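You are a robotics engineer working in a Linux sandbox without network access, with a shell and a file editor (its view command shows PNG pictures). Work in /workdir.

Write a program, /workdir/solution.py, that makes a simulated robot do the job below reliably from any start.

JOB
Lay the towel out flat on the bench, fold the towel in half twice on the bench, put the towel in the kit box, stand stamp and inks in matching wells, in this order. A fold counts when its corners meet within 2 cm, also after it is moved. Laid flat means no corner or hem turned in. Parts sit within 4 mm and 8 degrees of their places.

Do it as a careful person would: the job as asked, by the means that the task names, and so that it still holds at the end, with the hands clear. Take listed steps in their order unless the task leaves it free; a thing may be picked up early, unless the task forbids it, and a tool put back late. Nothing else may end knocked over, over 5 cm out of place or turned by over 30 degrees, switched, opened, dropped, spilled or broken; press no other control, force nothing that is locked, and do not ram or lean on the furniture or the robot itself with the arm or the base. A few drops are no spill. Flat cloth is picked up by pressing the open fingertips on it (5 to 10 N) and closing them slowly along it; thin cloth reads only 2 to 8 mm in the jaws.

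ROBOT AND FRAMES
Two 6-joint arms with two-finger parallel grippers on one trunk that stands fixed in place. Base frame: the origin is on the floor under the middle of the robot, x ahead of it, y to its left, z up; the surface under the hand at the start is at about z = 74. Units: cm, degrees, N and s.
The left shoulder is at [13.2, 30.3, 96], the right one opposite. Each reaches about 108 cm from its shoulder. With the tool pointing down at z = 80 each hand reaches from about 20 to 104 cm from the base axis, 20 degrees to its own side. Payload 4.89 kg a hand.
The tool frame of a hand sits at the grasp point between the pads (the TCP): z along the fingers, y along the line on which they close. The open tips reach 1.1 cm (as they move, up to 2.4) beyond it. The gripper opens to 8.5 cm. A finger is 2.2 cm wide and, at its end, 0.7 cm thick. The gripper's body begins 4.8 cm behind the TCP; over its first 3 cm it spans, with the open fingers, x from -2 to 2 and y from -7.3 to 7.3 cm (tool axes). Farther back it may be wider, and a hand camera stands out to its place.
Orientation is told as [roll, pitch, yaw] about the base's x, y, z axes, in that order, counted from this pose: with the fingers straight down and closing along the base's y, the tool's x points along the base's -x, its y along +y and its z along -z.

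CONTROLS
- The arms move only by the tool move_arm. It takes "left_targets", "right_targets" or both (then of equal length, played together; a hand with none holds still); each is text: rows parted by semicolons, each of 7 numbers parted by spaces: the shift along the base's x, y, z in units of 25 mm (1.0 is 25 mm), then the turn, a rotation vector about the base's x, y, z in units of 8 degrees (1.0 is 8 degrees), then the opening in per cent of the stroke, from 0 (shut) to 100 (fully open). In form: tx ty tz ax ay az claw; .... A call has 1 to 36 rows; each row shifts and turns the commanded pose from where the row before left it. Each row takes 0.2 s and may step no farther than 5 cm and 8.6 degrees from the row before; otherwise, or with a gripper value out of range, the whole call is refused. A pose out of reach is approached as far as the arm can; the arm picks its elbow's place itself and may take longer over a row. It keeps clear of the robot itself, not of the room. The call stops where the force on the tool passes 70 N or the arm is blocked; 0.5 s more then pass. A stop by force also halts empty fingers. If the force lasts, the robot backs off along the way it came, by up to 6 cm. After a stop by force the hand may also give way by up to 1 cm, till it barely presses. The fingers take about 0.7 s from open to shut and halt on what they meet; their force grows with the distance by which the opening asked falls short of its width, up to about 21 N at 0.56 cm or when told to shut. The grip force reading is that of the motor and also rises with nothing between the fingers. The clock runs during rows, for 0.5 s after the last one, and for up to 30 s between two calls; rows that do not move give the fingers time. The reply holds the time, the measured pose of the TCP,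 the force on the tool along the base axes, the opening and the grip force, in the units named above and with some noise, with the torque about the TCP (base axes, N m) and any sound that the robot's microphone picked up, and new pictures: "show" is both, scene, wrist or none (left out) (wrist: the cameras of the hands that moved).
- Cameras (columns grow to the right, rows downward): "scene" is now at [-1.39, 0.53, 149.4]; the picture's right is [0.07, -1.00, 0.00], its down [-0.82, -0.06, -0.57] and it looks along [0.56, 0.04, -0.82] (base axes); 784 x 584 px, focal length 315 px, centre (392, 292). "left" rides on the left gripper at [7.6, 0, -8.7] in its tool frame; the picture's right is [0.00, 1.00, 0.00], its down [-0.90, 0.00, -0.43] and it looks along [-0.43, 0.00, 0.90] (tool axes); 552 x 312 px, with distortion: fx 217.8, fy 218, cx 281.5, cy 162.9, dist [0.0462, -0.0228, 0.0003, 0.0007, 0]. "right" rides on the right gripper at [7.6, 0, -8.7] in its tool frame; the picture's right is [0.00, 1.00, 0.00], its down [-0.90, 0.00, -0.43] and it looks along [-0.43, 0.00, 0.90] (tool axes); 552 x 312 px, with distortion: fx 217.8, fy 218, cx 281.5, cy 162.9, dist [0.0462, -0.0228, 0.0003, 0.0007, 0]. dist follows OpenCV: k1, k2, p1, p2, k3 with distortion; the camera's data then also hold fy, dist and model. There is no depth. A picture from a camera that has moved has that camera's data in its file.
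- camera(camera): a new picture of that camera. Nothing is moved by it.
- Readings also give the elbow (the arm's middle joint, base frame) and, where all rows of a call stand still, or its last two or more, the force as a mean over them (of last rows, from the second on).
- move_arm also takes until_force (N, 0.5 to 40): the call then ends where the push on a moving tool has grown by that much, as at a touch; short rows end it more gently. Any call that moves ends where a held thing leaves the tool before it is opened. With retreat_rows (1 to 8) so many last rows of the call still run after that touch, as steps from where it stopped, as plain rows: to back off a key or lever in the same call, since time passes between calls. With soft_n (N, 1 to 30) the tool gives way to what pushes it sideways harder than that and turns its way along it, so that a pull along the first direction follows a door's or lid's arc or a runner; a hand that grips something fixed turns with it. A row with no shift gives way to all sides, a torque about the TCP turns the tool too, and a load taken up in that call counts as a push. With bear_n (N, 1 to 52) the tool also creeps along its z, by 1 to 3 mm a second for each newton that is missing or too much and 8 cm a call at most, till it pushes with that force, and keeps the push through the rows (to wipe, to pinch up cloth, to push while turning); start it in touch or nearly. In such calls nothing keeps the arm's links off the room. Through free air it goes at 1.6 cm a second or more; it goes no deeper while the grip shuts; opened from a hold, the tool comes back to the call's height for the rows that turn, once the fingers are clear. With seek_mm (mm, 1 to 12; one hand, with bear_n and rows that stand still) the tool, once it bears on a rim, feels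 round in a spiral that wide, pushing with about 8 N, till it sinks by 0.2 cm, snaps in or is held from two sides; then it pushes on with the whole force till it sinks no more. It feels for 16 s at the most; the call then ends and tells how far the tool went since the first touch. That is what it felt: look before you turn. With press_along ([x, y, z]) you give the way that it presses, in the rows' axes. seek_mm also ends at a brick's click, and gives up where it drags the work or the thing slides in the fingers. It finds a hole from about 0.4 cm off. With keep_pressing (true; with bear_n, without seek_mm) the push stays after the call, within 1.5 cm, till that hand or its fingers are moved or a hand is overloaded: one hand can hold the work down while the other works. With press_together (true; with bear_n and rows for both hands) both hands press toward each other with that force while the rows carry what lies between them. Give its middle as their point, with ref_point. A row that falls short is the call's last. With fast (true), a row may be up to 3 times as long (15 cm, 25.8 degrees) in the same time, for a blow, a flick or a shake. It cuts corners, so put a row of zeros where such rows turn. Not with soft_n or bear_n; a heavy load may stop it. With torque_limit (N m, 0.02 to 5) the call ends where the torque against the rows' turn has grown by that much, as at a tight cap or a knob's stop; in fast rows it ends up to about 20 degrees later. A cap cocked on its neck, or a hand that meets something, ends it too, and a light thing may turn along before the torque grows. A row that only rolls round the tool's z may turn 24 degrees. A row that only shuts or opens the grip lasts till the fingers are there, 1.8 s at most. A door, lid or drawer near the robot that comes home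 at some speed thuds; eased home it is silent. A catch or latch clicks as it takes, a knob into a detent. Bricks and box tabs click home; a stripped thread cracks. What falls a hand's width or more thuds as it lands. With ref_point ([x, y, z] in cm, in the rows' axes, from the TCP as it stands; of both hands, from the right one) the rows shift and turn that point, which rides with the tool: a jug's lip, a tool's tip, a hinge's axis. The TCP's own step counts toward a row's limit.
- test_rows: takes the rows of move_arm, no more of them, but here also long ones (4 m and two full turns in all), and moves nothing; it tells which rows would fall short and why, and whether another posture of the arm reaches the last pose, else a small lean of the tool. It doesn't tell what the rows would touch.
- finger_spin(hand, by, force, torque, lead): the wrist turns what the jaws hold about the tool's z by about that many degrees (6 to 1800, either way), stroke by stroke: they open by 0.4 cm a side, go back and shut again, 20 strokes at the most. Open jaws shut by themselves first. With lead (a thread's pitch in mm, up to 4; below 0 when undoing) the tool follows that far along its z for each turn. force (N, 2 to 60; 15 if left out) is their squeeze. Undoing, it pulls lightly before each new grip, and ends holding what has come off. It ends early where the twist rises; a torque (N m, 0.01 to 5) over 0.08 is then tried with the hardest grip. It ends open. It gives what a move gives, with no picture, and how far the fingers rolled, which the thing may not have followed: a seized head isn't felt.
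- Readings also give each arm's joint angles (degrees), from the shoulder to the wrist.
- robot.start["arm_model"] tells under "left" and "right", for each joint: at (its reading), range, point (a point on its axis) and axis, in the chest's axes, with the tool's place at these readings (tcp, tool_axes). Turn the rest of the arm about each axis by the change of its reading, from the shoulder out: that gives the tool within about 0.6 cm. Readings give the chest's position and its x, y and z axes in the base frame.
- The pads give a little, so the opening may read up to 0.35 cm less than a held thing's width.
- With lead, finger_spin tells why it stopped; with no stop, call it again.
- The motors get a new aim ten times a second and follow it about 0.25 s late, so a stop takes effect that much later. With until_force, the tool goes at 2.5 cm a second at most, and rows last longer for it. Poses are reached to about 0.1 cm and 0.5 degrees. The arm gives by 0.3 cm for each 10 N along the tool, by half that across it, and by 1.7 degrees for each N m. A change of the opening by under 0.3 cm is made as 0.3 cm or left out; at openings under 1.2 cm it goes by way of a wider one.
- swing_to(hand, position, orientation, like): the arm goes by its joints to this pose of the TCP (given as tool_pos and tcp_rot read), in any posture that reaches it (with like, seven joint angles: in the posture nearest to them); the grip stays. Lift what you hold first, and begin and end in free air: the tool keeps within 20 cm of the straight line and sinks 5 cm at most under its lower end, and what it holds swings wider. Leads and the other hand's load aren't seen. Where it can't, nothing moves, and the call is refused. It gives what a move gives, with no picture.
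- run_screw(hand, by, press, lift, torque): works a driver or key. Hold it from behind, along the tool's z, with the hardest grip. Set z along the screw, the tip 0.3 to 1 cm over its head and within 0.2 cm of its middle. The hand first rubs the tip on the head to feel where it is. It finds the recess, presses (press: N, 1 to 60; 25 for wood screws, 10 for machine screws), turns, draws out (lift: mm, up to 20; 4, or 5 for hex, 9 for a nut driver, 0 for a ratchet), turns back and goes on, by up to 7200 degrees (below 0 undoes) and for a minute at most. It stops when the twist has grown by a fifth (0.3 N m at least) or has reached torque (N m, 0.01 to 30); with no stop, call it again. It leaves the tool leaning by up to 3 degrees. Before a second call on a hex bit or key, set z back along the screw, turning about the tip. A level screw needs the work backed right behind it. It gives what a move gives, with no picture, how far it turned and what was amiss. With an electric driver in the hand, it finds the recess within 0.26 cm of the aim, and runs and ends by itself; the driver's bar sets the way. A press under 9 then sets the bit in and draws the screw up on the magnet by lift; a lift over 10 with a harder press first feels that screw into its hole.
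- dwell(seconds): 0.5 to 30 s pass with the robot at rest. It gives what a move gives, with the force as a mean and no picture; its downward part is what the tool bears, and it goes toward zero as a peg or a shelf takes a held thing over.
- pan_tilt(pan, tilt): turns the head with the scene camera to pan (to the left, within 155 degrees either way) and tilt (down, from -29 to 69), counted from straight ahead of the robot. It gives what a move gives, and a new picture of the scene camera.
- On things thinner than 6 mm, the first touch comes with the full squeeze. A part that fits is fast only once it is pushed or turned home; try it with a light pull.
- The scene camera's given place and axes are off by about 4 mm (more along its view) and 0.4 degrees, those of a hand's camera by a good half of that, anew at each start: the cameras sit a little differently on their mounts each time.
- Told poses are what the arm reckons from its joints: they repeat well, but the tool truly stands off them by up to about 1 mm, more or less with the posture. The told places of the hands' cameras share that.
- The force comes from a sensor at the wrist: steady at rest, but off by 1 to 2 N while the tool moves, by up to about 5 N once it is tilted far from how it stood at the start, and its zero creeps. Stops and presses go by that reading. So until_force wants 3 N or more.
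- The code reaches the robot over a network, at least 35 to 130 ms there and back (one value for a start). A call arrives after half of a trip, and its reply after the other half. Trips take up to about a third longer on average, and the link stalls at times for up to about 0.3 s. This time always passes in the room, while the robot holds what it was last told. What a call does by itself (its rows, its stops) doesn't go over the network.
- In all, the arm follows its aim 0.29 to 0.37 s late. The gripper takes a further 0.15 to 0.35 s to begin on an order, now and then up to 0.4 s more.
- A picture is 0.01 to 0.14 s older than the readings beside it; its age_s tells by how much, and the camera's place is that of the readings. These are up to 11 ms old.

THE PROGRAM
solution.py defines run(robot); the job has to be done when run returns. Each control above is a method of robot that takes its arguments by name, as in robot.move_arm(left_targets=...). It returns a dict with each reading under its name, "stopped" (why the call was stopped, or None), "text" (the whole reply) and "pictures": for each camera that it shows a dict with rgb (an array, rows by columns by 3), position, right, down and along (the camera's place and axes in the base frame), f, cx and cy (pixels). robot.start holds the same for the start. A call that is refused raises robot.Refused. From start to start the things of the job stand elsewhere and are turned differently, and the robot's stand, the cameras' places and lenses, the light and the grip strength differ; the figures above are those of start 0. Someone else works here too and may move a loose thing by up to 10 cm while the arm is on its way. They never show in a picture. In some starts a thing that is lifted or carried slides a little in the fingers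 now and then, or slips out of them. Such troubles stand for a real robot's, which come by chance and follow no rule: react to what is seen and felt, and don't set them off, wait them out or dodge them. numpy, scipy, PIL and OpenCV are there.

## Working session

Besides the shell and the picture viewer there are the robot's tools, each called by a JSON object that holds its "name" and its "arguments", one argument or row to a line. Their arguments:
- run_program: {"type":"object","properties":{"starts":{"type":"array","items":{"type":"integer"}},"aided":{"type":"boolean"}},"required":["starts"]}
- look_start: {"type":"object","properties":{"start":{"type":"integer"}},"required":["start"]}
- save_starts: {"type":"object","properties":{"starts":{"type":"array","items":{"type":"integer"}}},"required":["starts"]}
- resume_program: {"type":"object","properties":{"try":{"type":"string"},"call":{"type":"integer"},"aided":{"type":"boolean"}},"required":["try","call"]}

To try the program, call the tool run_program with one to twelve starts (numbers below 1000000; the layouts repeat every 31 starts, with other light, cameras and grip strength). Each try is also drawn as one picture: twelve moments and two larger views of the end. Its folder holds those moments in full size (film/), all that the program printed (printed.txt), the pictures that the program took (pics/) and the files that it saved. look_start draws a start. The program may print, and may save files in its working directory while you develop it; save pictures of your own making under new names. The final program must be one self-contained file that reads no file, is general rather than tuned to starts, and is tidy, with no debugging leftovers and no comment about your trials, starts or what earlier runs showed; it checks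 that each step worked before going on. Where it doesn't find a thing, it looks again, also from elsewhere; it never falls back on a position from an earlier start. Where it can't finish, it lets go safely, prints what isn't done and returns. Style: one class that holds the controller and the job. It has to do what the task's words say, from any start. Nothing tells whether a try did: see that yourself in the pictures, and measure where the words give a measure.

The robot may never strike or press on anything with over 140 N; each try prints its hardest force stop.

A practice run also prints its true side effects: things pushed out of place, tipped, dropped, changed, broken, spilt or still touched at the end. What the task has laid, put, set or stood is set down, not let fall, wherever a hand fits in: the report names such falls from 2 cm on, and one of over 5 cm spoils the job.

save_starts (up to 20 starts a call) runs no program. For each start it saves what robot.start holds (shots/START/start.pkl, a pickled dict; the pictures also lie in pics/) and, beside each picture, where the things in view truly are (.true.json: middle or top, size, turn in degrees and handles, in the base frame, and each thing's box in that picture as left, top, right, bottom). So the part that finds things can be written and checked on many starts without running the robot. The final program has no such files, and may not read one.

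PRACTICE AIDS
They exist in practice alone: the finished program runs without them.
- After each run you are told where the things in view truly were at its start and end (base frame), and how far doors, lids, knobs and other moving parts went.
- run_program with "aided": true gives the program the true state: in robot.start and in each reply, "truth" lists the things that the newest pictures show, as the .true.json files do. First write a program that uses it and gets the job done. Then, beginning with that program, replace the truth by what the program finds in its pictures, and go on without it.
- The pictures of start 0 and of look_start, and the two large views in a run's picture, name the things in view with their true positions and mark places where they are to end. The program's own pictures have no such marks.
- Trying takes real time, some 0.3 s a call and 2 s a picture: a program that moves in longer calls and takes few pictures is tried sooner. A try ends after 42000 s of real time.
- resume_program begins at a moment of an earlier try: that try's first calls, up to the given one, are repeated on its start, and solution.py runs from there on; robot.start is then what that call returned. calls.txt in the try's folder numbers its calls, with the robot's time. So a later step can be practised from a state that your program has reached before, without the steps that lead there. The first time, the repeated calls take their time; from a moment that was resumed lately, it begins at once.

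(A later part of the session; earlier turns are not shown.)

```bash
cd /workdir && ls runs/072_start9 | tr '\n' ' '; echo; ls runs/072_start25 | tr '\n' ' '; cat dev/off.py; cat src/40_towel_see.py
```

```text
calls.txt ctx009.pkl ctx023.pkl ctx045.pkl ctx069.pkl ctx096.pkl ctx116.pkl ctx137.pkl ctx157.pkl film film.png log.txt pics printed.txt solution.py states.pkl v011.png v027.png v052.png v074.png v080.png v101.png v118.png v141.png v159.png 
calls.txt ctx009.pkl ctx022.pkl ctx036.pkl ctx057.pkl ctx081.pkl ctx104.pkl ctx128.pkl ctx147.pkl film film.png log.txt pics printed.txt solution.py states.pkl v011.png v024.png v040.png v064.png v083.png v089.png v108.png v132.png v149.png import sys,pickle,numpy as np
sys.path.insert(0,'/workdir/dev')
from core import *
np.set_printoptions(precision=1,suppress=True,linewidth=200)
LAY={0:(67,15.5),1:(82,-29.5),2:(67,10.5),3:(82,-19.5),4:(87,-14.5),5:(97,-34.5),6:(87,-24.5),7:(77,-24.5),8:(67,-24.5),9:(92,-29.5),11:(62,-9.5),12:(62,10.5),15:(97,-24.5),16:(72,20.5),17:(102,-19.5),18:(72,15.5),22:(77,10.5),25:(82,-39.5),26:(72,-19.5),29:(87,-54.5)}
def job(s):
    st=pickle.load(open('/workdir/shots/%d/start.pkl'%s,'rb'))
    j=KitJob(SimpleNamespace(start=st)); b=np.array(LAY[s])+[.3,0]
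    g=j.grid(ROOM,.5,74); P=g.points[...,:2]
    j.bench=SimpleNamespace(grid=g,back=np.array([1.,0]),depth=b[0]+41.5,inside=np.min([41.5,79]-abs(P-b),axis=2),clutter=np.linalg.norm(P-b-[-5.3,-58],axis=2)<14)
    c=b+[-23.5,5]; j.box=SimpleNamespace(along=np.array([1.,0]),across=np.array([0,1.]),centre=c,bay=c+[0,3.3])
    j.parts={n:b+[-21+d,-18] for n,d in zip(INKS+('stamp',),(-12,-6,6,12,0))}
    j.mark_obstacles()
    import glob
    cs=[c for c in sorted(glob.glob('/workdir/runs/0[3-9]*_start%d/ctx00*.pkl'%s))]
    cs=[c for c in cs if hasattr(pickle.load(open(c,'rb'))['bench'],'depth')] if len(cs)<4 else cs
    if cs:
        d=pickle.load(open(cs[-1],'rb')); j.bench,j.box,j.parts=d['bench'],d['box'],d['parts']
    j.real=bool(cs); j.site=j.choose_site(); return j
import glob,json
from t5 import recs
_R={}
def replay(run,n,j=None):
    """the job as it was at camera call n of a run, and that picture"""
    R=_R.setdefault(run,None) or recs('/workdir/runs/'+run); _R[run]=R
    cams=[r for r in R if r[1] in('camera','pan_tilt')]; fs=sorted(glob.glob(f'/workdir/runs/{run}/pics/*.png'),key=lambda f:int(f.split('/')[-1].split('_')[0]))[-len(cams):]
    r,f=min(zip(cams,fs),key=lambda x:abs(x[0][0]-n+.1))
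    if j is None:
        j=KitJob(SimpleNamespace(start=r[2])); cs=sorted(glob.glob(f'/workdir/runs/{run}/ctx*.pkl'))
        vars(j).update(pickle.load(open(([c for c in cs if int(c.split('ctx')[1][:-4])<=n] or cs[:1])[-1],'rb')))
    j.state.update(r[2]); j.truth=r[3]; raw=json.load(open(f[:-3]+'json')); raw['rgb']=cv2.imread(f)[...,::-1]; j.file=f
    return j,j.prepared(f.split('_')[-1][:-4],raw)
def sheet(T,c):
    T=list(T); T+=[T[0]*0]*(-len(T)%c); cv2.imwrite('/workdir/tmp/a.png',np.vstack([np.hstack(T[i:i+c]) for i in range(0,len(T),c)]))
    # ------------------------------------------------------------------ seeing the towel

    def cloth_layers(self, picture):
        """The picture repainted in three layers: what is not wood, what surely is, and the stripes."""
        rgb = cv2.GaussianBlur(picture.rgb, (0, 0), 0.9)
        warmth = self.warmth(rgb)
        calm = cv2.GaussianBlur(warmth, (0, 0), 1.0)
        wood = ndimage.binary_erosion(calm > WOOD_WARMTH - 0.11)
        seeds = np.int32(wood + 2 * ndimage.binary_erosion(calm < WOOD_WARMTH - 0.28))
        relief = np.dstack([100 + 350 * warmth, 120 * np.log(rgb[..., 2] + 30) - 430, 0 * warmth])
        labels = cv2.watershed(np.uint8(np.clip(relief, 0, 255)), seeds)[1:-1, 1:-1]
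        cloth = np.pad((labels == 2) + 0.5 * (labels < 0), 1, mode="edge")
        layers = np.float32(np.dstack([cloth, wood, np.log(picture.rgb[..., 0] + 10)]))
        return self.changed(picture, rgb=layers)

    def silhouette(self, pictures, near, half, cell):
        """The towel's outline from above, and where it runs out of sight; None if it isn't seen."""
        grid = self.grid_around(near, half, cell, BENCH_Z + 0.25)
        inside = self.on_bench(grid.points)
        cloth, weights, weave = 0.0, 0.0, 0.0
        for picture in pictures:
            layers, valid = self.sample(self.cloth_layers(picture), grid.points)
            top = np.uint8(inside > 3.5)
            wood = cv2.findNonZero(np.uint8(valid & (layers[..., 1] > 0.5) & (inside > -4)))
            if wood is not None:
                cv2.fillConvexPoly(top, cv2.convexHull(wood), 1)
            ray = grid.points - picture.position
            weight = valid * ray[..., 2] ** 4 / (ray ** 2).sum(axis=2) ** 4
            cloth += weight * layers[..., 0] * top
            weights += weight
            weave += weight * self.weave_of(layers, cell)
        mask = ndimage.binary_fill_holes(self.largest(self.tidied(cloth > 0.5 * weights, 1, 1)))
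        area = mask.sum() * cell ** 2
        if area < 0.7 * half:
            return None
        contour = max(cv2.findContours(np.uint8(mask), cv2.RETR_EXTERNAL, cv2.CHAIN_APPROX_NONE)[0],
                      key=len)[:, 0, ::-1]
        outline = self.evened(grid.origin + cell * contour)
        unseen = np.pad(weights[1:-1, 1:-1] == 0, 1, constant_values=True)
        unseen = np.float32(ndimage.binary_dilation(unseen, iterations=4))
        return SimpleNamespace(outline=outline, cut=self.read(grid, unseen, outline) > 0, area=area,
                               centre=grid.points[mask][:, :2].mean(axis=0), grid=grid,
                               pictures=pictures,
                               weave=ndimage.gaussian_filter(weave, 1.5 / cell))

    def weave_of(self, layers, cell):
        """Which way the stripes run, as complex numbers whose phase is four times their angle."""
        slope = np.dstack(np.gradient(cv2.GaussianBlur(layers[..., 2], (0, 0), 0.2 / cell))) @ [1, 1j]
        within = cv2.erode(np.uint8(layers[..., 0] > 0.5), self.disc(round(0.9 / cell)))
        return within * abs(slope) * np.exp(4j * np.angle(slope))

    def runs_with_weave(self, shape, start, end):
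        """Near 1 if the stripes beside a line follow it all the way, as by an uncovered hem."""
        line, aside = np.linspace(start, end, 24)[3:-3], self.leftward(self.unit(end - start))
        weave = self.read(shape.grid, shape.weave, [line + 2.5 * aside, line - 2.5 * aside])
        agreement = weave * np.exp(-4j * np.radians(self.heading(end - start)))
        return float((agreement.real / (abs(weave) + 0.03 * abs(weave).max() + 1e-30)).mean(axis=1).max())

    @staticmethod
    def evened(contour):
        """A closed contour, smoothed, running anticlockwise in even steps."""
        if cv2.contourArea(np.float32(contour), oriented=True) < 0:
            contour = contour[::-1]
        contour = ndimage.gaussian_filter1d(contour, 1.0, axis=0, mode="wrap")
        contour = np.vstack([contour, contour[0]])
        way = np.concatenate([[0], np.cumsum(np.linalg.norm(np.diff(contour, axis=0), axis=1))])
        steps = np.arange(0, way[-1], OUTLINE_STEP)
        return np.column_stack([np.interp(steps, way, column) for column in contour.T])

    def tips_of(self, shape):
        """The points of an outline, each with its outward way and how like a corner it is."""
        def arms(length):
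            count = round(length / OUTLINE_STEP)
            return (self.unit(np.roll(shape.outline, sign * count, axis=0) - shape.outline)
                    for sign in (1, -1))

        def angles(length):
            back, on = arms(length)
            return np.degrees(np.arctan2(*back.T[::-1]) - np.arctan2(*on.T[::-1])) % 360

        angle = (angles(1.4) + angles(3.0)) / 2
        out = self.unit(np.subtract(*arms(3.0)) @ [[0, 1], [-1, 0]])
        span = round(5 / OUTLINE_STEP)
        peaks = ((angle == ndimage.minimum_filter1d(angle, span, mode="wrap")) & (angle < 160)
                 & ~ndimage.maximum_filter1d(shape.cut, span, mode="wrap"))
        return [SimpleNamespace(point=shape.outline[i], out=out[i], angle=angle[i], hem=None,
                                blunt=np.clip((0.6 * angle[i] + 0.4 * wide - 100) / 25, 0, 3))
                for i, wide in zip(np.flatnonzero(peaks), angles(8.0)[peaks])]

    def look_at(self, target, distance, yaws=(-90, 0, 90)):
        """A picture of a place on the bench, by the left hand unless that is far from it."""
        spans = {hand: self.gap(target, self.arms[hand].base) for hand in HANDS}
        hand = "left" if 30 < spans["left"] < max(85, spans["right"] + 8) else "right"
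        self.travel({hand: self.viewpoint(hand, target, distance, yaws)}, opening=STROKE)
        return self.picture(hand)

    def find_towel(self, distance=52):
        """The whole outline of the towel, from as many pictures as that takes."""
        near = self.towel_near
        for _ in range(2):
            pictures, target = [], near + [0.0, (distance - 36) / 2]
            for _ in range(4):
                pictures.append(self.look_at(target, distance))
                shape = self.silhouette(pictures, near, 55, 0.15)
                if shape is None or shape.cut.sum() < 4:
                    break
                hidden = shape.outline[shape.cut]
                worst = max(hidden, key=lambda p: min(self.gap(p, one.position) for one in pictures))
                target = 0.7 * worst + 0.3 * shape.centre
            if shape is not None:
                self.towel_near = shape.centre
                return shape
            near = self.map_room().towel
        raise RuntimeError("the towel was not found")

    def overhead(self, hand, point, yaw):
        """The pose whose camera stands straight above a point, or as nearly as the arm allows."""
        outward = self.unit(point - self.arms[hand].base[:2])
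        for strain in range(50):
            pose = self.at(point, 0.0, yaw, 3 * min(strain, 12) * outward)
            pose[:3] = np.append(point - max(strain - 12, 0) * outward, BENCH_Z + 25)
            pose[:3] -= self.turn_of(pose).apply(CAMERA_MOUNT)
            if self.posture(hand, pose).spare > 1.2:
                break
        return pose

    def scan(self, shape):
        """An outline seen anew from above its corners, where raised cloth can't hide a gap."""
        pictures, hands_at = [], self.pose("left")[:2] + self.pose("right")[:2]
        for pair in sorted(self.corners_of(shape).values(),
                           key=lambda pair: self.gap(pair["left"].point + pair["right"].point, hands_at)):
            self.travel({hand: self.overhead(hand, corner.point + corner.aside, self.site.angle - 90 * SIDE[hand])
                         for hand, corner in pair.items()}, opening=STROKE)
            pictures += map(self.picture, HANDS)
        seen = self.silhouette(pictures, shape.centre, 40, 0.1)
        if seen and not seen.cut.any():
            return seen
        shape = self.find_towel()
        return self.silhouette(pictures + shape.pictures, shape.centre, 40, 0.1) or shape

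    def box_round(self, shape):
        """The rectangle along an outline's sides, anticlockwise from far left, and its flaws."""
        outline = shape.outline
        rough = self.evened_corners(cv2.boxPoints(cv2.minAreaRect(np.float32(outline))))
        sides = []
        for start, end in zip(rough, np.roll(rough, -1, axis=0)):
            along = self.unit(end - start)
            way, depth = ((outline - start) @ np.column_stack([along, self.leftward(along)])).T
            own = outline[(way > 3) & (way < self.gap(start, end) - 3) & (depth < depth.max() / 2)]
            if len(own) < 10:
                return None
            sides.append(cv2.fitLine(np.float32(own), cv2.DIST_HUBER, 0.2, 0.01, 0.01).reshape(2, 2))
        corners = np.array([self.crossing(sides[i - 1], sides[i]) for i in range(4)])
        far_left = (corners - shape.centre) @ (self.site.ahead + self.site.left)
        corners = np.roll(corners, -far_left.argmax(), axis=0)
        strays = [cv2.pointPolygonTest(np.float32(corners), tuple(point), True) for point in outline]
        return SimpleNamespace(
            corners=corners, sides=np.linalg.norm(np.roll(corners, -1, axis=0) - corners, axis=1),
            missing=np.array([np.linalg.norm(outline - corner, axis=1).min() for corner in corners]),
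            stray=np.abs(strays).max())

    @staticmethod
    def evened_corners(corners):
        return corners if cv2.contourArea(corners, oriented=True) > 0 else corners[::-1]

    @staticmethod
    def crossing(first, second):
        """Where two lines, each a direction and a point, meet."""
        way = np.linalg.lstsq(np.column_stack([first[0], -second[0]]), second[1] - first[1],
                              rcond=None)[0]
        return np.array(first[1] + way[0] * first[0], float)

    def corners_of(self, shape):
        """The corners of the rectangle round an outline, as tips by side and by hand."""
        box, corners = self.box_round(shape), {NEAR: {}, FAR: {}}
        if box is None:
            raise RuntimeError("the towel has lost its shape")
        for rank, (side, hand) in enumerate(((FAR, "left"), (NEAR, "left"),
                                             (NEAR, "right"), (FAR, "right"))):
            before, point, after = box.corners[(rank + np.arange(-1, 2)) % 4]
            aside, ahead = self.unit(point - np.roll([before, after], rank, axis=0))
            corners[side][hand] = SimpleNamespace(point=point, aside=aside, ahead=ahead,
                                                  out=self.unit(aside + ahead), hem=None,
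                                                  size=box.missing[rank])
        return corners

    def misfit(self, shape, deep, wide):
        """How far an outline is from a rectangle of this size on the site: in sides, in corners."""
        box = self.box_round(shape)
        if box is None:
            return np.inf, np.inf
        return abs(box.sides - [deep, wide, deep, wide]).max(), max(box.stray, box.missing.max())
```

```bash
cd /workdir && rm -f tmp/a.png; python3 dev/sk.py 4 17 072 9:141 12:141 25:132 3:280 9:159 12:159 25:149 3:299
```

```text
(no output)
```

View /workdir/tmp/a.png

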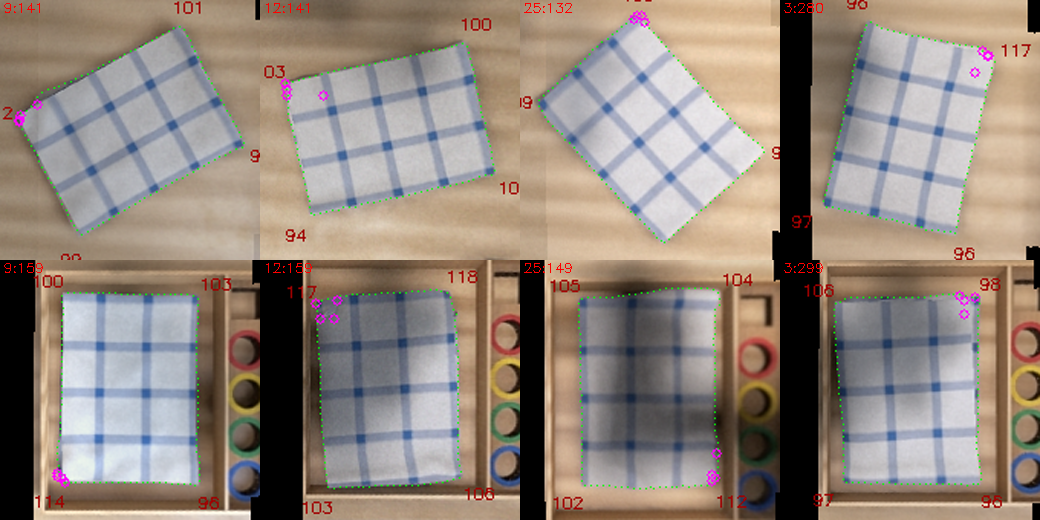

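```bash
cd /workdir && cat src/50_towel_hold.py
```

```text
    # ------------------------------------------------------------------ handling cloth

    def plan_grips(self, tips, bite=BITES[0], held=None):
        """The best way to pinch a tip with each of these hands, beside those `held`; or None."""
        options = {hand: list(self.grips_on(hand, tip, bite)) for hand, tip in tips.items()}
        options.update({hand: [grip] for hand, grip in (held or {}).items()})
        return self.cheapest(options, bite + 0.8)

    def grips_on(self, hand, tip, bite):
        """The ways to pinch a tip that leave the wrist free to turn it as far as planned.

        One finger stands on the cloth and the other sweeps the tip toward it.
        """
        now, hem = self.pose(hand)[3], tip.hem
        for swing in (0, 15, -15, 30, -30, 42, -42):
            out = self.toward(self.heading(tip.out) + swing)
            across, turns, slant = self.leftward(out), np.zeros(2), 0.0
            if hem:
                slant = np.clip(np.degrees(np.arcsin(SIDE[hand] * out @ hem.left)), 0, 60)
                turns += hem.turn + self.wrap(self.heading(hem.out) - self.heading(out))
                turns[1] += hem.way * SIDE[hand] * slant
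            inset = 2.2 * np.sin(np.radians(swing)) * min(abs(swing) / 45, 1)
            middle = tip.point + inset * across - (bite - 0.8) / 2 * out
            for pose in self.stances(hand, middle, out, 2.0, bite + 0.8):
                twist = abs(self.posture(hand, pose).twist + turns).max()
                if twist < WRIST_RANGE:
                    cost = (abs(swing) / 30 + (np.hypot(*pose[4:6]) / 30) ** 2 + twist / 600
                            + abs(pose[3] - now) / 900)
                    yield SimpleNamespace(pose=pose, out=out, bite=bite, cost=cost, tip=tip, slant=slant,
                                          hung_yaw=pose[3] + turns[0], last_yaw=pose[3] + turns[1])

    def was_laid(self, tip):
        return any(self.gap(tip.point, place) < 6.5 for place in self.laid)

    def stances(self, hand, middle, out, roll, opening, ways=(1,)):
        """The poses that set both fingertips on the bench round a point, one further `out`.

        They lean across the jaws, away from the arm's base (way 1) or toward it (way -1).
        """
        feet = middle + np.outer((-1, 0, 1), (opening / 2 + 0.4) * out)
        if self.footing(feet) < 1.7:
            return
        outward = self.leftward(out)
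        outward *= np.sign(outward @ (middle - self.arms[hand].base[:2]))
        for yaw, way in product(self.heading(out) + np.array([-90, 90]), ways):
            lean, across = 0 if way > 0 else 7, way * outward
            while lean < MAX_LEAN:
                heel = min(lean / 12, 1.0) * across
                pose = self.at(middle + heel, BENCH_Z, yaw, lean * across - roll * out)
                easy = self.comfortable(hand, self.shifted(pose, z=BENCH_Z + 2))
                if easy and self.headroom(pose, opening) > 0.5:
                    yield self.unwound(hand, pose)
                lean += 7 if easy or way < 0 or not lean else 2

    def close_up(self, grips):
        """For each hand, a closer look at the tip that it is about to pinch."""
        poses = {hand: self.viewpoint(hand, grip.tip.point - grip.tip.out, 22, [grip.pose[3]])
                 for hand, grip in grips.items()}
        self.travel(poses, over=BENCH_Z + 8, opening=STROKE)
        return {hand: self.same_tip(self.silhouette([self.picture(hand)], grip.tip.point, 13, 0.07),
                                    grip.tip) for hand, grip in grips.items()}

    def same_tip(self, shape, tip, within=4.0):
        """A tip seen before, moved to where a closer view shows it."""
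        tips = [other for other in (self.tips_of(shape) if shape else [])
                if self.gap(other.point, tip.point) < within and other.out @ tip.out > 0.2]
        if not tips:
            raise RuntimeError("the towel is not where it was")
        same = min(tips, key=lambda other: other.blunt + self.gap(other.point, tip.point) / 3)
        return self.changed(tip, point=same.point, out=tip.out if same.out @ tip.out > 0.85 else same.out)

    def pinch(self, grips, thickness=0.0):
        """Press the open fingertips on the cloth and shut them, the inner one staying in place."""
        self.touch_down({hand: grip.pose for hand, grip in grips.items()},
                        {hand: grip.bite + 0.8 for hand, grip in grips.items()})
        force, rows = (10, 10) if thickness else (8, 7)
        self.stroke({hand: grip.out for hand, grip in grips.items()}, 0.0, force, (4, rows, 3),
                    thickness)
        self.lift(grips, 1.5, step=1.0)

    def touch_down(self, poses, openings):
        """Bring the hands over these poses and lower each until its fingertips rest there."""
        self.opening.update(openings)
        self.travel({hand: self.shifted(pose, z=BENCH_Z + 2.8) for hand, pose in poses.items()},
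                    over=BENCH_Z + 9)
        self.settle(poses)

    def settle(self, poses):
        for hand, pose in poses.items():
            self.move({hand: [self.shifted(pose, z=BENCH_Z - 1.2)]}, step=0.4, ease=1, until_force=3.5)

    def stroke(self, ways, opening, force, timing, thickness=0.0):
        """Bear on the cloth and move the jaws, one finger staying put and one going its way.

        `timing` counts the rows before, during and after the jaws' motion.
        """
        before, during, after = timing
        rows = {}
        for hand, way in ways.items():
            widths = np.linspace(self.opening[hand], opening, during + 1)
            widths = np.pad(widths, (before, after), "edge")
            shifts = widths / 2 - 0.005 * (-1) ** np.arange(len(widths))
            sinking = self.shortening(np.maximum(widths, widths[0]))
            changes = np.column_stack([np.outer(shifts, way), -sinking, 0 * widths,
                                       -np.outer(self.roll_over(thickness, widths), way)])
            rows[hand] = self.rows_along(hand, self.pose(hand) + changes - changes[0])
            rows[hand][:, 6] = 100 * widths[1:] / STROKE
            self.opening[hand] = opening
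        self.send(rows, bear_n=force)

    @staticmethod
    def roll_over(step, opening):
        """The roll that sets the outer fingertip lower than the inner one by this step."""
        return np.minimum(np.degrees(step / (opening + 0.7)), 16 * abs(step))

    @staticmethod
    def shortening(opening):
        """How far the fingertips draw back as the jaws open."""
        return 1.3 * (np.maximum(opening, 0) / STROKE) ** 2.5

    def lift(self, hands, by, **options):
        return self.move({hand: [self.raised(self.pose(hand), by)] for hand in hands}, **options)

    def holding(self):
        return [hand for hand in HANDS if self.opening[hand] == 0 and self.width(hand) > 0.06]

    def carry(self, paths, **options):
        """A move with cloth in the hands, which must still be there afterwards."""
        self.go(paths, **options)
        if set(paths) - set(self.holding()):
            raise RuntimeError("the towel slipped from a hand")

    def laying_pose(self, hand, point, z, yaw, out):
        """A pose for setting an edge down with the fingers sloping along the cloth."""
        other = OTHER[hand]
        beside = self.parked(other)
        if other in self.holding():
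            beside = self.shifted(self.risen(other, z), point - self.pose(hand)[:2], z)
        for slope in (35, 28, 20, 10, 0):
            pose = self.leaned(hand, self.at(point, z, yaw, -slope * out))
            if (not self.posture(hand, pose).cramped
                    and not self.overhang(hand, self.shifted(pose, 2.5 * out))
                    and self.room_between({hand: pose, other: beside}) > ARM_GAP
                    and min(self.headroom(self.shifted(pose, by), 1.6) for by in (0, 2 * out)) > 0.7):
                break
        return pose

    def release(self, outs, draw=3.5):
        """Open the hands and draw them out from under the cloth."""
        self.set_jaws(outs, 1.6)
        poses = {hand: self.pose(hand) for hand in outs}
        self.move({hand: [self.shifted(pose, (draw - 1) * outs[hand], pose[2] + 0.5),
                          self.shifted(pose, draw * outs[hand], pose[2] + 3),
                          self.at(pose[:2] + draw * outs[hand], BENCH_Z + 8, pose[3])]
                   for hand, pose in poses.items()}, step=2.5)
        self.shake_off(outs)

    def release_corners(self, hem, ahead):
        """Let go of two laid corners; one whose tip is doubled under is left standing."""
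        outs = {hand: self.toward(self.pose(hand)[3] + 90) for hand in HANDS}
        outs = {hand: hem.way * np.sign(out @ ahead) * out for hand, out in outs.items()}
        self.laid = [self.pose(hand)[:2] + 2 * outs[hand] for hand in HANDS]
        tucked = [hand for hand in HANDS if self.width(hand) > DOUBLED and hem.way == hem.side]
        if tucked:
            self.move({hand: [self.at(self.pose(hand)[:2] + 0.7 * outs[hand], BENCH_Z + 0.5,
                                      self.pose(hand)[3])] for hand in tucked})
        self.release({hand: out * (hand not in tucked) for hand, out in outs.items()})

    def shake_off(self, hands):
        """Open wide before rising, so that no cloth stays draped on a finger."""
        self.set_jaws(hands, STROKE)
        self.lift(hands, 5)

    def put_down(self):
        """Lower whatever cloth is held onto a free part of the bench and take the hands away."""
        hands = self.holding()
        if len(hands) == 2 and self.pose("right")[2] > BENCH_Z + 20:
            self.set_jaws([hands.pop()], STROKE)
        paths = {hand: [self.shifted(self.pose(hand), z=BENCH_Z + 3)] for hand in hands}
        if len(hands) == 1 and self.pose(hands[0])[2] > BENCH_Z + 20:
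            pose, points = self.pose(hands[0]), self.bench.grid.points[..., :2]
            cost = np.linalg.norm(points - pose[:2], axis=2)
            cost += 9 * np.maximum(14 - np.minimum(self.bench.clear, self.bench.inside), 0)
            for hand in {"left", *hands}:
                cost += 9 * np.maximum(np.linalg.norm(points - self.arms[hand].base[:2], axis=2) - 90, 0)
            above = self.at(points.reshape(-1, 2)[cost.argmin()], BENCH_Z + 50, pose[3])
            paths = {hands[0]: [above, self.shifted(above, z=BENCH_Z + 4)]}
            self.towel_near = above[:2]
            self.make_way(hands[0], paths[hands[0]])
        if hands:
            self.move(paths, step=3.0, ease=6)
        self.set_jaws(HANDS, 3.0)
        self.move({hand: [self.risen(hand, BENCH_Z + 8)] for hand in HANDS})
        self.shake_off(HANDS)

    # ------------------------------------------------------------------ laying the towel flat

    def lay_flat(self):
        """Work on the towel until its outline is the whole rectangle, and give that outline.

        What is folded on top is scooped outward; what is tucked under comes on top when the
        towel is turned over.
        """
        areas, tolerance = [], 1.1
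        for _ in range(30):
            try:
                shape = self.find_towel()
                if self.lies_open(shape):
                    shape, flat = self.smooth_out(shape, tolerance)
                    if flat:
                        return shape
                    tolerance = min(tolerance + 0.1, 1.4)
                areas.append(shape.area)
                stuck = len(areas) > 4 and max(areas[-4:]) < 1.03 * max(areas[:-4])
                pairs = [] if stuck and shape.area < 0.9 * TOWEL_AREA else self.likely_pairs(shape)
                if (pairs and pairs[0].doubt < 3 and not self.best_pair(pairs[:1])
                        and any(self.tug(shape, tip) for tip in pairs[0].ends)):
                    continue
                grips = self.best_pair(pairs)
                if grips:
                    self.spread(grips)
                else:
                    areas = []
                    self.draw_out(shape)
            except RuntimeError:
                self.put_down()
        raise RuntimeError("the towel would not lie flat")

    def lies_open(self, shape):
        sides, corners = self.misfit(shape, TOWEL_SHORT, TOWEL_LONG)
        return sides < 3.6 and corners < 4.2

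    def draw_out(self, shape):
        """Take the likeliest corner in the left hand and trail the towel out from it."""
        def cost(grip):
            return (grip.tip.angle / 30 + 0.3 * grip.cost + 2 * self.misses_at(grip.tip)
                    - self.gap(grip.tip.point, shape.centre) / 8)

        grips = [grip for tip in self.tips_of(shape) if self.clearance(tip.point) > 1.5
                 for grip in self.grips_on("left", tip, BITES[0])]
        if grips:
            self.take({"left": min(grips, key=cost)}, (3.4, 4.2, 5.4))
            self.trail()
        else:
            self.fetch(shape)

    def fetch(self, shape):
        """Take the towel by its middle and set it down where its corners can be got at."""
        grips = [SimpleNamespace(hand=hand, pose=pose, out=out, bite=6.0)
                 for hand in HANDS for out in self.toward(np.arange(0, 180, 30)).T
                 for pose in self.stances(hand, shape.centre, out, 0.0, 6.8)]
        grip = min(grips, key=lambda grip: np.hypot(*grip.pose[4:6]) + abs(grip.pose[3]) / 30, default=None)
        if grip is None:
            raise RuntimeError("the towel is out of reach")
        self.pinch({grip.hand: grip})
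        self.lift([grip.hand], 45, step=3.0)
        self.put_down()

    def misses_at(self, tip):
        return sum(self.gap(tip.point, point) < 3 for point in self.misses)

    def take(self, grips, bites=BITES):
        """Look closely and pinch, again where a hand gets no firm hold.  Gives the grips made."""
        held = {}
        for bite in bites:
            self.misses += [grip.tip.point for hand, grip in grips.items() if hand not in held]
            tips = self.close_up({hand: grip for hand, grip in grips.items() if hand not in held})
            grips = self.plan_grips(tips, bite, held) or self.plan_grips(
                {hand: self.changed(tip, point=tip.point - tip.out) for hand, tip in tips.items()}, bite, held)
            if grips is None:
                self.misses += 3 * [tip.point for tip in tips.values()]
                break
            self.pinch({hand: grips[hand] for hand in tips})
            held = {hand: grip for hand, grip in grips.items() if self.width(hand) > FIRM}
            if len(held) == len(grips):
                self.misses = []
                return grips
            self.release({hand: grip.out for hand, grip in grips.items() if hand not in held})
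        raise RuntimeError("a corner could not be pinched")

    def trail(self):
        """Let the towel hang from the left hand, then lay it in a line toward the right one."""
        def merit(line):
            spans = {hand: np.linalg.norm(line - arm.base[:2], axis=1)
                     for hand, arm in self.arms.items()}
            room = np.minimum(self.clearance(line), self.on_bench(line) + 1) - TRAIL_WIDTHS
            return 0.25 * self.gap(line[0], line[-1]) + min(
                2, room.min(), 90 - spans["left"][0], 95 - spans["left"][-1], 95 - spans["right"][-1])

        heads = [self.on_site(ahead, left) for ahead in (-9, -4, 1, 6) for left in (-29, -25, -21)]
        ways = [length * self.toward(self.site.angle + turn)
                for turn in (90, 80, 100, 70, 110, 60, 50) for length in (57, 52, 46)]
        tail, *_, head = max((np.linspace(head + way, head, len(TRAIL_WIDTHS))
                              for way in ways for head in heads), key=merit)
        start = self.pose("left")
        yaw = start[3] + np.clip(self.wrap(self.heading(head - tail) + 90 - start[3], 180), -60, 60)
        yaw = np.clip(yaw, -130, 110)
        high = BENCH_Z + TOWEL_DIAGONAL + 8
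        rise = [self.shifted(start, z=high), self.at(tail, high, yaw), self.at(tail, high - 8, yaw)]
        self.make_way("left", rise + [self.at(head, BENCH_Z + 1.5, yaw)])
        self.carry({"left": rise}, step=4.0, ease=6)
        self.carry({"left": [self.at(head, BENCH_Z + 1.5, yaw)]}, step=3.0, ease=5)
        self.release({"left": self.unit(head - tail)})
        self.towel_near, self.laid = self.site.centre, [head]

    def plan_pair(self, tips, way):
        """Grips on the two ends of what may be a hem, to lay it near or far; or None."""
        left = self.unit(tips["left"].point - tips["right"].point)
        ahead = -self.leftward(left)
        side = FAR if (tips["left"].out + tips["right"].out) @ ahead > 0 else NEAR
        hem = SimpleNamespace(left=left, out=side * ahead, side=side, way=way,
                              turn=self.wrap(self.heading(self.site.left) - self.heading(left)))
        return self.plan_grips({hand: self.changed(tip, hem=hem) for hand, tip in tips.items()})

    def doubt(self, shape, first, second):
        """How unlikely two tips are to be the ends of a long hem or, less useful, of a diagonal."""
        span, share = self.gap(first.point, second.point), shape.area / TOWEL_AREA
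        beside = (shape.outline - first.point) @ self.leftward(self.unit(second.point - first.point))
        as_hem = (max(TOWEL_LONG - 4 - span, 3 * (span - TOWEL_LONG - 0.5), 0) / 4
                  + max(min(beside.max(), -beside.min()) - 3, 0) / (16 if share > 0.5 else 6)
                  + 1.6 * (0.7 - self.runs_with_weave(shape, first.point, second.point))
                  + 2 * (share < 0.33))
        as_diagonal = 1.7 + 2 * (share > 0.5) + max(TOWEL_DIAGONAL - 7 - span, 0) / 4
        return min(as_hem, as_diagonal) + sum(0.8 * tip.blunt + 0.2 * self.misses_at(tip)
                                              for tip in (first, second))

    def likely_pairs(self, shape):
        """Pairs of tips to spread the towel by, the most promising first; rather not those just laid."""
        pairs, wide_open = [], shape.area > 0.65 * TOWEL_AREA
        for ends in combinations([tip for tip in self.tips_of(shape) if tip.angle < 147], 2):
            first, second = (tip.point for tip in ends)
            if (self.gap(first, second) > TOWEL_SHORT + 3
                    or wide_open and abs((first - second) @ self.site.left) > TOWEL_SHORT - 2):
                nearness = (shape.centre - (first + second) / 2) @ self.site.ahead
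                doubt = self.doubt(shape, *ends) + wide_open * nearness / 20
                pairs.append(SimpleNamespace(ends=ends, doubt=doubt + 1.5 * all(map(self.was_laid, ends))))
        return sorted(pairs, key=lambda pair: pair.doubt)

    def best_pair(self, pairs):
        """Grips on the most promising pair of tips that the hands can take; or None."""
        best, least = None, 4.5
        for pair in pairs:
            for left, right in permutations(pair.ends):
                if pair.doubt > least or self.unit(left.point - right.point) @ self.site.left < -0.2:
                    continue
                grips = self.plan_pair({"left": left, "right": right}, NEAR)
                if grips:
                    cost = pair.doubt + 0.1 * sum(grip.cost for grip in grips.values())
                    if cost < least:
                        best, least = grips, cost
        return best

    def tug(self, shape, tip):
        """Draw a tip toward the site if no hand has room or reach for it.  True if that was done."""
        reach = min(self.gap(tip.point, arm.base) for arm in self.arms.values())
        if (self.elbow_room(tip.point + tip.out) > 3 and reach < 95) or self.misses_at(tip) > 1:
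            return False
        self.misses.append(tip.point)
        way = self.unit(self.site.centre - tip.point)
        for depth, share, hand in product((13, 9), (0.0, 0.5, 1.0), HANDS):
            track = tip.point + depth * self.unit((1 - share) * way - share * tip.out) + np.outer((0, 6), way)
            if (cv2.pointPolygonTest(np.float32(shape.outline), tuple(track[0]), True) > 3
                    and self.elbow_room(track).min() > 3 and self.shove({hand: track})):
                return True
        return False

    def tauten(self, most, shares):
        """Draw the hands apart until the cloth pulls.  Gives the span at which it is just taut."""
        across = (self.pose("left") - self.pose("right"))[:2]
        extra = most * self.unit(across) - across
        self.move({hand: [self.shifted(self.pose(hand), SIDE[hand] * share * extra)]
                   for hand, share in shares.items()},
                  step=0.4 * max(shares.values()) ** 1.5, ease=1, until_force=3)
        return self.gap(*map(self.pose, HANDS)) - 1.2

    def spread(self, grips):
        """Hang the towel from two corners, pull it taut, and lay it on the site."""
        grips = self.take(grips)
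        hem, starts = grips["left"].tip.hem, {hand: self.pose(hand) for hand in HANDS}
        span = self.gap(*starts.values()) - 1.5
        aside, paths = min(span - TOWEL_LONG + 5, 0) / 2, {}
        for hand, grip in grips.items():
            hung = self.at(self.on_site(0, aside + SIDE[hand] * span / 2), BENCH_Z, grip.hung_yaw)
            paths[hand] = self.arc(starts[hand], hung, ((0.2, 20), (1, TOWEL_SHORT + 4)))
        self.carry(paths, step=3.5, ease=6)
        span = self.tauten(TOWEL_DIAGONAL, {"left": 1.0, "right": 0.0})
        if self.holding() == ["left"] or (span < TOWEL_SHORT and len(self.holding()) == 2):
            self.set_jaws(["right"], STROKE)
            self.trail()
            return
        berth = self.berth(grips, span)
        self.fling(grips, span, berth)
        for hand, grip in grips.items():
            places = berth.middle + SIDE[hand] * np.outer(np.arange(span / 2, 12, -0.5), berth.left)
            out = -self.toward(self.heading(berth.ahead) - SIDE[hand] * grip.slant)
            place = next((place for place in places if self.elbow_room(place + 3 * out) > 2.6), places[-1])
            last = self.laying_pose(hand, place, BENCH_Z + 1.0, grip.last_yaw + berth.turn, out)
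            paths[hand] = self.arc(self.pose(hand), last, ((0.89, 3.0), (1, 1.0)))
        self.carry(paths, step=2.5, ease=3)
        self.release_corners(hem, berth.ahead)
        self.towel_near = self.site.centre

    def berth(self, grips, span):
        """Where to lay the line between the hands: a hem on the site, a diagonal where it has room."""
        def placed(drop, turn=0, ahead=0, left=0):
            angle = self.site.angle + turn
            return SimpleNamespace(middle=self.on_site(ahead, left) + (PAD_SHORT - drop) * self.toward(angle),
                                   ahead=self.toward(angle), left=self.toward(angle + 90), turn=turn, drop=drop)

        def trouble(berth):
            margins = []
            for hand, grip in grips.items():
                tips = berth.middle + [SIDE[hand] * (span / 2 + 2.5) * berth.left,
                                       SIDE[hand] * 9 * berth.left + berth.drop * berth.ahead]
                twist = self.posture(hand, self.at(tips[0], BENCH_Z, 0.0)).twist + grip.last_yaw + berth.turn
                margins += [*self.elbow_room(tips) - 4, (WRIST_RANGE - abs(twist)) / 2,
                            *0.6 * (102 - np.linalg.norm(tips - self.arms[hand].base[:2], axis=1))]
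            return np.exp(-0.6 * np.array(margins)).sum() + abs(berth.turn) / 60

        if span < TOWEL_LONG:
            return placed(TOWEL_SHORT - 2.2)
        return min((placed(TOWEL_AREA / TOWEL_DIAGONAL, *change)
                    for change in product(range(-28, 15, 7), range(-6, 10, 3), range(-6, 10, 3))), key=trouble)

    def fling(self, grips, span, berth):
        """Swing the hanging towel out and back down, so that its free hem lands trailing."""
        reach = min(berth.drop + 6.5, self.bench.depth - 8 - berth.middle @ self.bench.back)
        paths = {}
        for hand, grip in grips.items():
            place = berth.middle + reach * berth.ahead + SIDE[hand] * (span - 0.6) / 2 * berth.left
            farthest = self.allowed(hand, self.at(place, BENCH_Z + berth.drop + 4.3, grip.hung_yaw + berth.turn))
            paths[hand] = [self.raised(self.shifted(farthest, ahead * berth.ahead), up) for ahead, up in FLING]
        self.carry({hand: path[:1] for hand, path in paths.items()}, step=3.0, ease=5)
        self.play({hand: self.pose(hand) + path[1:] - path[0] for hand, path in paths.items()},
                  [1] * (len(FLING) - 1), fast=True)
```

```bash
cd /workdir && cat src/55_smooth.py; cat tmp/fl.py; python3 tmp/fl.py 072 | cut -c1-420
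```

```text
    # ------------------------------------------------------------------ smoothing

    def smooth_out(self, shape, tolerance):
        """Sweep out turned edges while that helps.  Gives the outline, and whether it is flat."""
        if not self.well_placed(shape) and self.slide(shape):
            shape = self.find_towel()
        totals = [np.inf, np.inf]
        while True:
            shape = self.scan(shape)
            if not self.lies_open(shape):
                return shape, False
            flaws = [flaw for flaw in self.flaws_of(shape) if flaw.size > 0.9]
            flat = all(flaw.size < tolerance for flaw in flaws)
            totals.append(sum(flaw.size for flaw in flaws))
            if not flaws or totals[-1] > 0.8 * totals[-2 if flat else -3]:
                return shape, flat
            self.iron(flaws)

    def well_placed(self, shape):
        """Whether an open towel lies clear on the bench, with room for the hands at its corners."""
        room = min(self.clearance(shape.outline).min(), self.on_bench(shape.outline).min() - 1)
        return self.gap(shape.centre, self.site.centre) < 1.5 or (
            room > 1.0 and all(self.plan_pair(pair, -side) for side, pair in self.corners_of(shape).items()))

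    def flaws_of(self, shape):
        """Where an open towel's corners and sides should end, which way, and how much they lack."""
        box = self.box_round(shape)
        lacks = np.maximum(np.tile([TOWEL_SHORT, TOWEL_LONG], 2) - box.sides - 0.6, 0)
        for i, (corner, size) in enumerate(zip(box.corners, box.missing)):
            along = self.unit(box.corners[i - 3] - corner)
            out = -self.leftward(along)
            crease = shape.outline[np.linalg.norm(shape.outline - corner, axis=1) < 1.1 * size + 0.1]
            yield SimpleNamespace(point=corner, size=size,
                                  out=self.unit(corner - crease.mean(axis=0) + 0.3 * (out - along)))
            way, notch = ((shape.outline - corner) @ np.column_stack([along, -out])).T
            lack = np.interp(way, [0, box.sides[i]], [lacks[i - 1], lacks[i - 3]])
            ends = np.linspace(5, box.sides[i] - 5, 3 + i % 2)
            for first, last in zip(ends, ends[1:]):
                own = (way > first) & (way < last) & (notch < 12)
                worst = np.argmax(np.where(own, notch - 0.05 * abs(way - (first + last) / 2), -np.inf))
                yield SimpleNamespace(point=corner + way[worst] * along + lack[worst] * out, out=out,
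                                      size=0.85 * (notch[worst] + lack[worst]))

    def pressings(self, hand, points):
        """The ways for the shut fingertips to go from point to point on the bench without turning."""
        now, heading = self.pose(hand)[3], self.heading(points[1] - points[0])
        lean = 1.05 * max((self.leaned(hand, self.at(point, BENCH_Z + 2, 0.0))[4:6] for point in points),
                          key=np.linalg.norm)
        for turn in (-90, 90, 0, 180):
            pose = self.unwound(hand, self.at(points[0], BENCH_Z, heading + turn, lean))
            pose[2] += abs(self.turn_of(pose).as_matrix()[2, :2]) @ FINGERTIP_HALVES
            last = self.shifted(pose, points[1] - points[0])
            if all(self.comfortable(hand, end, 0.4) and self.headroom(end, 0.0) > 0.6
                   for end in (pose, last)):
                yield SimpleNamespace(pose=pose, last=last,
                                      cost=(turn % 180 == 0) + abs(pose[3] - now) / 300)

    def iron(self, flaws):
        """Share flaws out between the hands, and work on two at a time where there is room."""
        queues = {hand: [] for hand in HANDS}
        for flaw in flaws:
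            leftish = (flaw.point - self.site.centre) @ self.site.left > 0
            for hand in HANDS if leftish else HANDS[::-1]:
                stands = list(self.ironing_stands(hand, flaw))
                if stands:
                    queues[hand].append(stands)
                    break
        while any(queues.values()):
            options = {hand: queue[0] for hand, queue in queues.items() if queue}
            stands = self.cheapest(options, STROKE) or self.cheapest(dict([options.popitem()]), STROKE)
            self.iron_at(stands)
            for hand in stands:
                queues[hand].pop(0)

    def ironing_stands(self, hand, flaw):
        """The poses in which a hand's wide open fingers straddle a turned edge."""
        crease, behind = flaw.point - flaw.size * flaw.out, max(3.7 - flaw.size, flaw.size - 1.2)
        for swing in (0, 20, -20, 38, -38):
            out = self.toward(self.heading(flaw.out) + swing)
            for pose in self.stances(hand, crease - behind * out, out, 0.0, 6.0):
                cost = abs(swing) + np.hypot(*pose[4:6]) + abs(pose[3] - self.pose(hand)[3]) / 30
                yield SimpleNamespace(pose=pose, out=out, cost=cost, flaw=flaw)

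    def iron_at(self, stands):
        """Pin the cloth with one finger, and sweep it outward with the other."""
        roll = self.roll_over(-HOVER, 1.2)
        self.touch_down({hand: stand.pose - [*3.0 * stand.out, 0, 0, *roll * stand.out]
                         for hand, stand in stands.items()}, dict.fromkeys(stands, 1.2))
        self.stroke({hand: stand.out for hand, stand in stands.items()}, 7.2, 5, (1, 8, 4), -HOVER)
        self.lift(stands, 7, step=1.5, opening=STROKE)

    def slide(self, shape):
        """Press on both ends of the open towel and slide it onto the site.  False if it can't."""
        corners = self.box_round(shape).corners
        middle, left = corners.mean(axis=0), self.unit([1, 1, -1, -1] @ corners)
        leading = np.sign((self.site.centre - middle) @ self.site.ahead)
        for lead, half in product((9 * leading, 0, -9 * leading), (18, 13)):
            if self.shove({hand: [middle - lead * self.leftward(left) + SIDE[hand] * half * left,
                                  self.on_site(lead, SIDE[hand] * half)] for hand in HANDS}):
                self.laid = [self.on_site(*np.array([-self.leftward(left), left]) @ (place - middle))
                             for place in self.laid]
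                self.towel_near = self.site.centre
                return True
        return False

    def shove(self, tracks):
        """Press shut fingertips on the cloth and slide them from point to point, if the arms can."""
        stands = self.cheapest({hand: list(self.pressings(hand, track)) for hand, track in tracks.items()}, 0.0)
        if stands:
            self.travel({hand: self.raised(stand.pose, 0.9) for hand, stand in stands.items()},
                        over=BENCH_Z + 8, opening=0.0)
            self.play({hand: self.pose(hand) + np.outer([0, 1, 1], stand.last - stand.pose)
                       for hand, stand in stands.items()}, [4, 13, 1], bear_n=4, press_along=[0, 0, -1])
            self.lift(stands, 7)
        return bool(stands)
import sys,glob,re
for pre in sys.argv[1:]:
  for run in sorted(glob.glob('runs/'+pre+'*'),key=lambda r:int(r.split('start')[1])):
    o=[];t=0;ph=0
    for l in open(run+'/log.txt'):
        m=re.match(r'\d+ t(\d+)',l)
        if m: t=int(m[1])
        if l.startswith('>> FLAT'): o.append('FLAT@%d'%t); ph=1
        if l.startswith(('>> ERR','>> BOXED')): ph=0; o.append('||')
        if ph: continue
        if l.startswith('>> SEEN'):
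            a=int(l.split()[4]); v=re.findall(r'\[(.*?)\]',l)
            o.append(str(a)+('(%.1f)'%max(max(map(float,v[1].split())),float(l.split(']')[2].split()[0])) if a>88 else ''))
        if l.startswith('>> spread'): o.append('x' if 'FAILED' in l else 'S'+'nf'['side 1' in l])
        if l.startswith('>> trail'): o.append('T')
        if l.startswith('>> draw_out'): o.append('dx')
        if l.startswith('>> SCOOP'): o.append('i')
        if l.startswith('>> slide'): o.append('sl')
    print(run[14:],' '.join(o))
0 20 T 36 x 21 T 32 Sf 56 Sf 88 Sf 89(1.8) x 20 T 40 Sn 55 Sf 90(1.1) Sf 96(1.9) Sf
2 17 T 43 Sf 57 Sf 83 Sf 98(2.5) 99(2.6) 98(2.7) i 99(2.6) 98(2.6) i 99(2.5) 99(2.6) Sf 99(6.1) Sf 90(11.5) x 99(2.7) 100(2.6) 100(2.8) i 100(1.6) 100(2.0) i 100(1.6) 100(2.0) FLAT@510 ||
3 19 T 34 Sf 78 Sf 94(1.8) Sf 99(1.6) 99(1.4) 98(1.7) i i 99(1.2) 98(1.6) i 99(1.2) 98(1.6) i 99(1.2) 99(1.5) Sf 87 x 101(1.9) sl 100(1.8) 100(1.9) 100(2.1) i 101(1.2) 100(1.2) FLAT@530 ||
4 18 T 40 Sf 55 Sf 89(3.2) Sf 89(2.2) Sf 89(2.0) Sf 88 Sf 89(2.3) T 37 Sn
7 17 T 37 Sn 56 x 56 Sf 46 Sn 26 Sn 18 T 38 Sf 76 x 100(1.1) 100(1.7) i i 100(0.8) FLAT@579 ||
9 22 T dx 39 Sf 56 Sf 99(1.4) 97(1.4) i i 102(0.9) 101(0.9) FLAT@218 ||
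12 20 T 34 Sn 60 Sf 100(0.8) 100(0.7) 99(1.0) i 100(0.6) 99(0.8) FLAT@200 ||
16 15 T 36 Sn 96(1.4) 95(1.1) i 96(0.9) i 96(1.0) 96(0.9) Sf 99(1.0) 99(1.0) i 99(0.6) FLAT@227 ||
17 21 T dx 16 T 37 Sf 50 Sn 62 Sf 87 Sf 96(2.0) 96(2.4) i i i 96(1.7) i i i 99(1.9) 99(1.8) i 91(2.4) 91(3.1) Sf 80 Sf
22 17 T 44 Sn 57 Sf 89(10.6) Sf 98(2.9) 98(2.9) i 99(1.5) 98(2.1) i 99(1.1) 98(1.5) i 99(1.3) 99(1.7) Sf 97(2.0) 96(2.1) i i 97(1.6) i 98(1.6) FLAT@429 ||
25 18 T dx 23 T 47 Sf 88 Sf 103(0.5) 102(0.6) FLAT@180 ||
26 19 T 42 Sn 57 Sf 99(2.7) 99(0.9) 99(0.9) FLAT@183 ||
```

```bash
cd /workdir && cat tmp/gl.py | head -12; cat dev/r.py; cat dev/v.sh; cat dev/save.py; python3 - <<'EOF'
import sys,glob,numpy as np,re
sys.path.insert(0,'tmp'); sys.path.insert(0,'dev')
from gl import states
R=[]
for d in glob.glob('runs/072*')+glob.glob('runs/049*')+glob.glob('runs/046*'):
    S=states(d); ns=[int(l.split()[0]) for l in open(d+'/log.txt') if l[0].isdigit() and l.split()[-1] in('left','right','scene')]
    P=[(S[n][2]['time'],np.array(S[n][3]['towel']['own_corners'])) for n in ns if 'towel' in S[n][3]]
    for c in range(4):
        i=0
        while i<len(P):
            k=i
            while k+1<len(P) and abs(P[k+1][1][c]-P[k][1][c]).max()<.25: k+=1
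            if P[k][0]-P[i][0]>25 and P[i][1][c][2]>74.6: R.append((P[k][0]-P[i][0],P[i][1][c][2]-74.1,P[k][1][c][2]-P[i][1][c][2]))
            i=k+1
R=np.array(R); print(len(R),R.mean(0)); print(R[R[:,0].argsort()][-8:].round(1).tolist())
EOF
```

```text
# corners by layer in the pad's frame (beyond the end, beyond the hems, height), relative to the bottom one
import os,sys,glob,re,pickle,numpy as np,ast
def states(d):
    out={}
    with open(d+'/states.pkl','rb') as f:
        while 1:
            try: r=pickle.load(f); out[r[0]]=r
            except EOFError: return out
if __name__=='__main__':
 for d in sorted(glob.glob('runs/%s_start*'%sys.argv[1]),key=lambda d:int(d.split('start')[1])):
    if sys.argv[2:] and d.split('start')[1] not in sys.argv[2:]: continue
    S=states(d); L=open(d+'/log.txt').read().split('\n'); o=[]; order=None; h=90

BOX=False
@resumed
def run(j):
    j.limit=5000
    try:
        if j.key=='046_start1:71': j.towel_near=j.site.centre; folds(j,j.scan(j.find_towel()))
        else:
            j.towel_near=np.array(j.truth['towel']['centre'][:2]); shape=j.inspect(TOWEL_LONG,PAD_SHORT,5); j.phase='f2'; h=j.halve(shape,-90,4)
            if BOX: j.phase='bx'; j.box_towel(h,5); log('>> BOXED',j.n,round(j.state['time']))
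            else: j.inspect(PAD_LONG,PAD_SHORT,9)
    except RuntimeError as e: log('>> ERR',j.n,str(e)[:100])
    print(''.join(l[3:] for l in open('log.txt') if l.startswith(('>> K','>> ERR','>> PLAN'))))
#!/bin/bash
cd /workdir; echo "$1" > dev/v.py; dev/build.sh dev/harness.py dev/gaps.py dev/saved.py dev/r.py dev/v.py; date +%T
# usage: save.py run:call ...  -> dev/saved.py
import sys,pickle,glob,zlib,base64,numpy as np
sys.path.insert(0,'dev'); from t5 import recs
out={}
for a in sys.argv[1:]:
    run,n=a.split(':'); n=int(n)
    st=[r for r in recs('runs/'+run) if r[0]==n][0][2]
    fs=sorted(glob.glob(f'runs/{run}/ctx*.pkl')); f=([f for f in fs if int(f[-7:-4])<=n] or fs[:1])[-1]
    c=pickle.load(open(f,'rb')); b=c['bench']; b.grid=None; b.inside=np.float16(np.round(b.inside*8)/8); b.clear=np.float16(np.round(b.clear*8)/8)
    out[a]=(st,c)
open('dev/saved.py','w').write('SAVED=%r\n'%base64.b64encode(zlib.compress(pickle.dumps(out),9)))
60 [ 4.36366667e+01  1.39666667e+00 -1.16666667e-02]
[[67.6, 1.9, 0.1], [69.9, 1.4, 0.0], [70.8, 1.0, 0.0], [71.8, 2.3, -0.1], [82.4, 0.6, -0.1], [92.3, 0.6, 0.0], [92.3, 0.8, 0.0], [112.8, 1.5, 0.0]]
```

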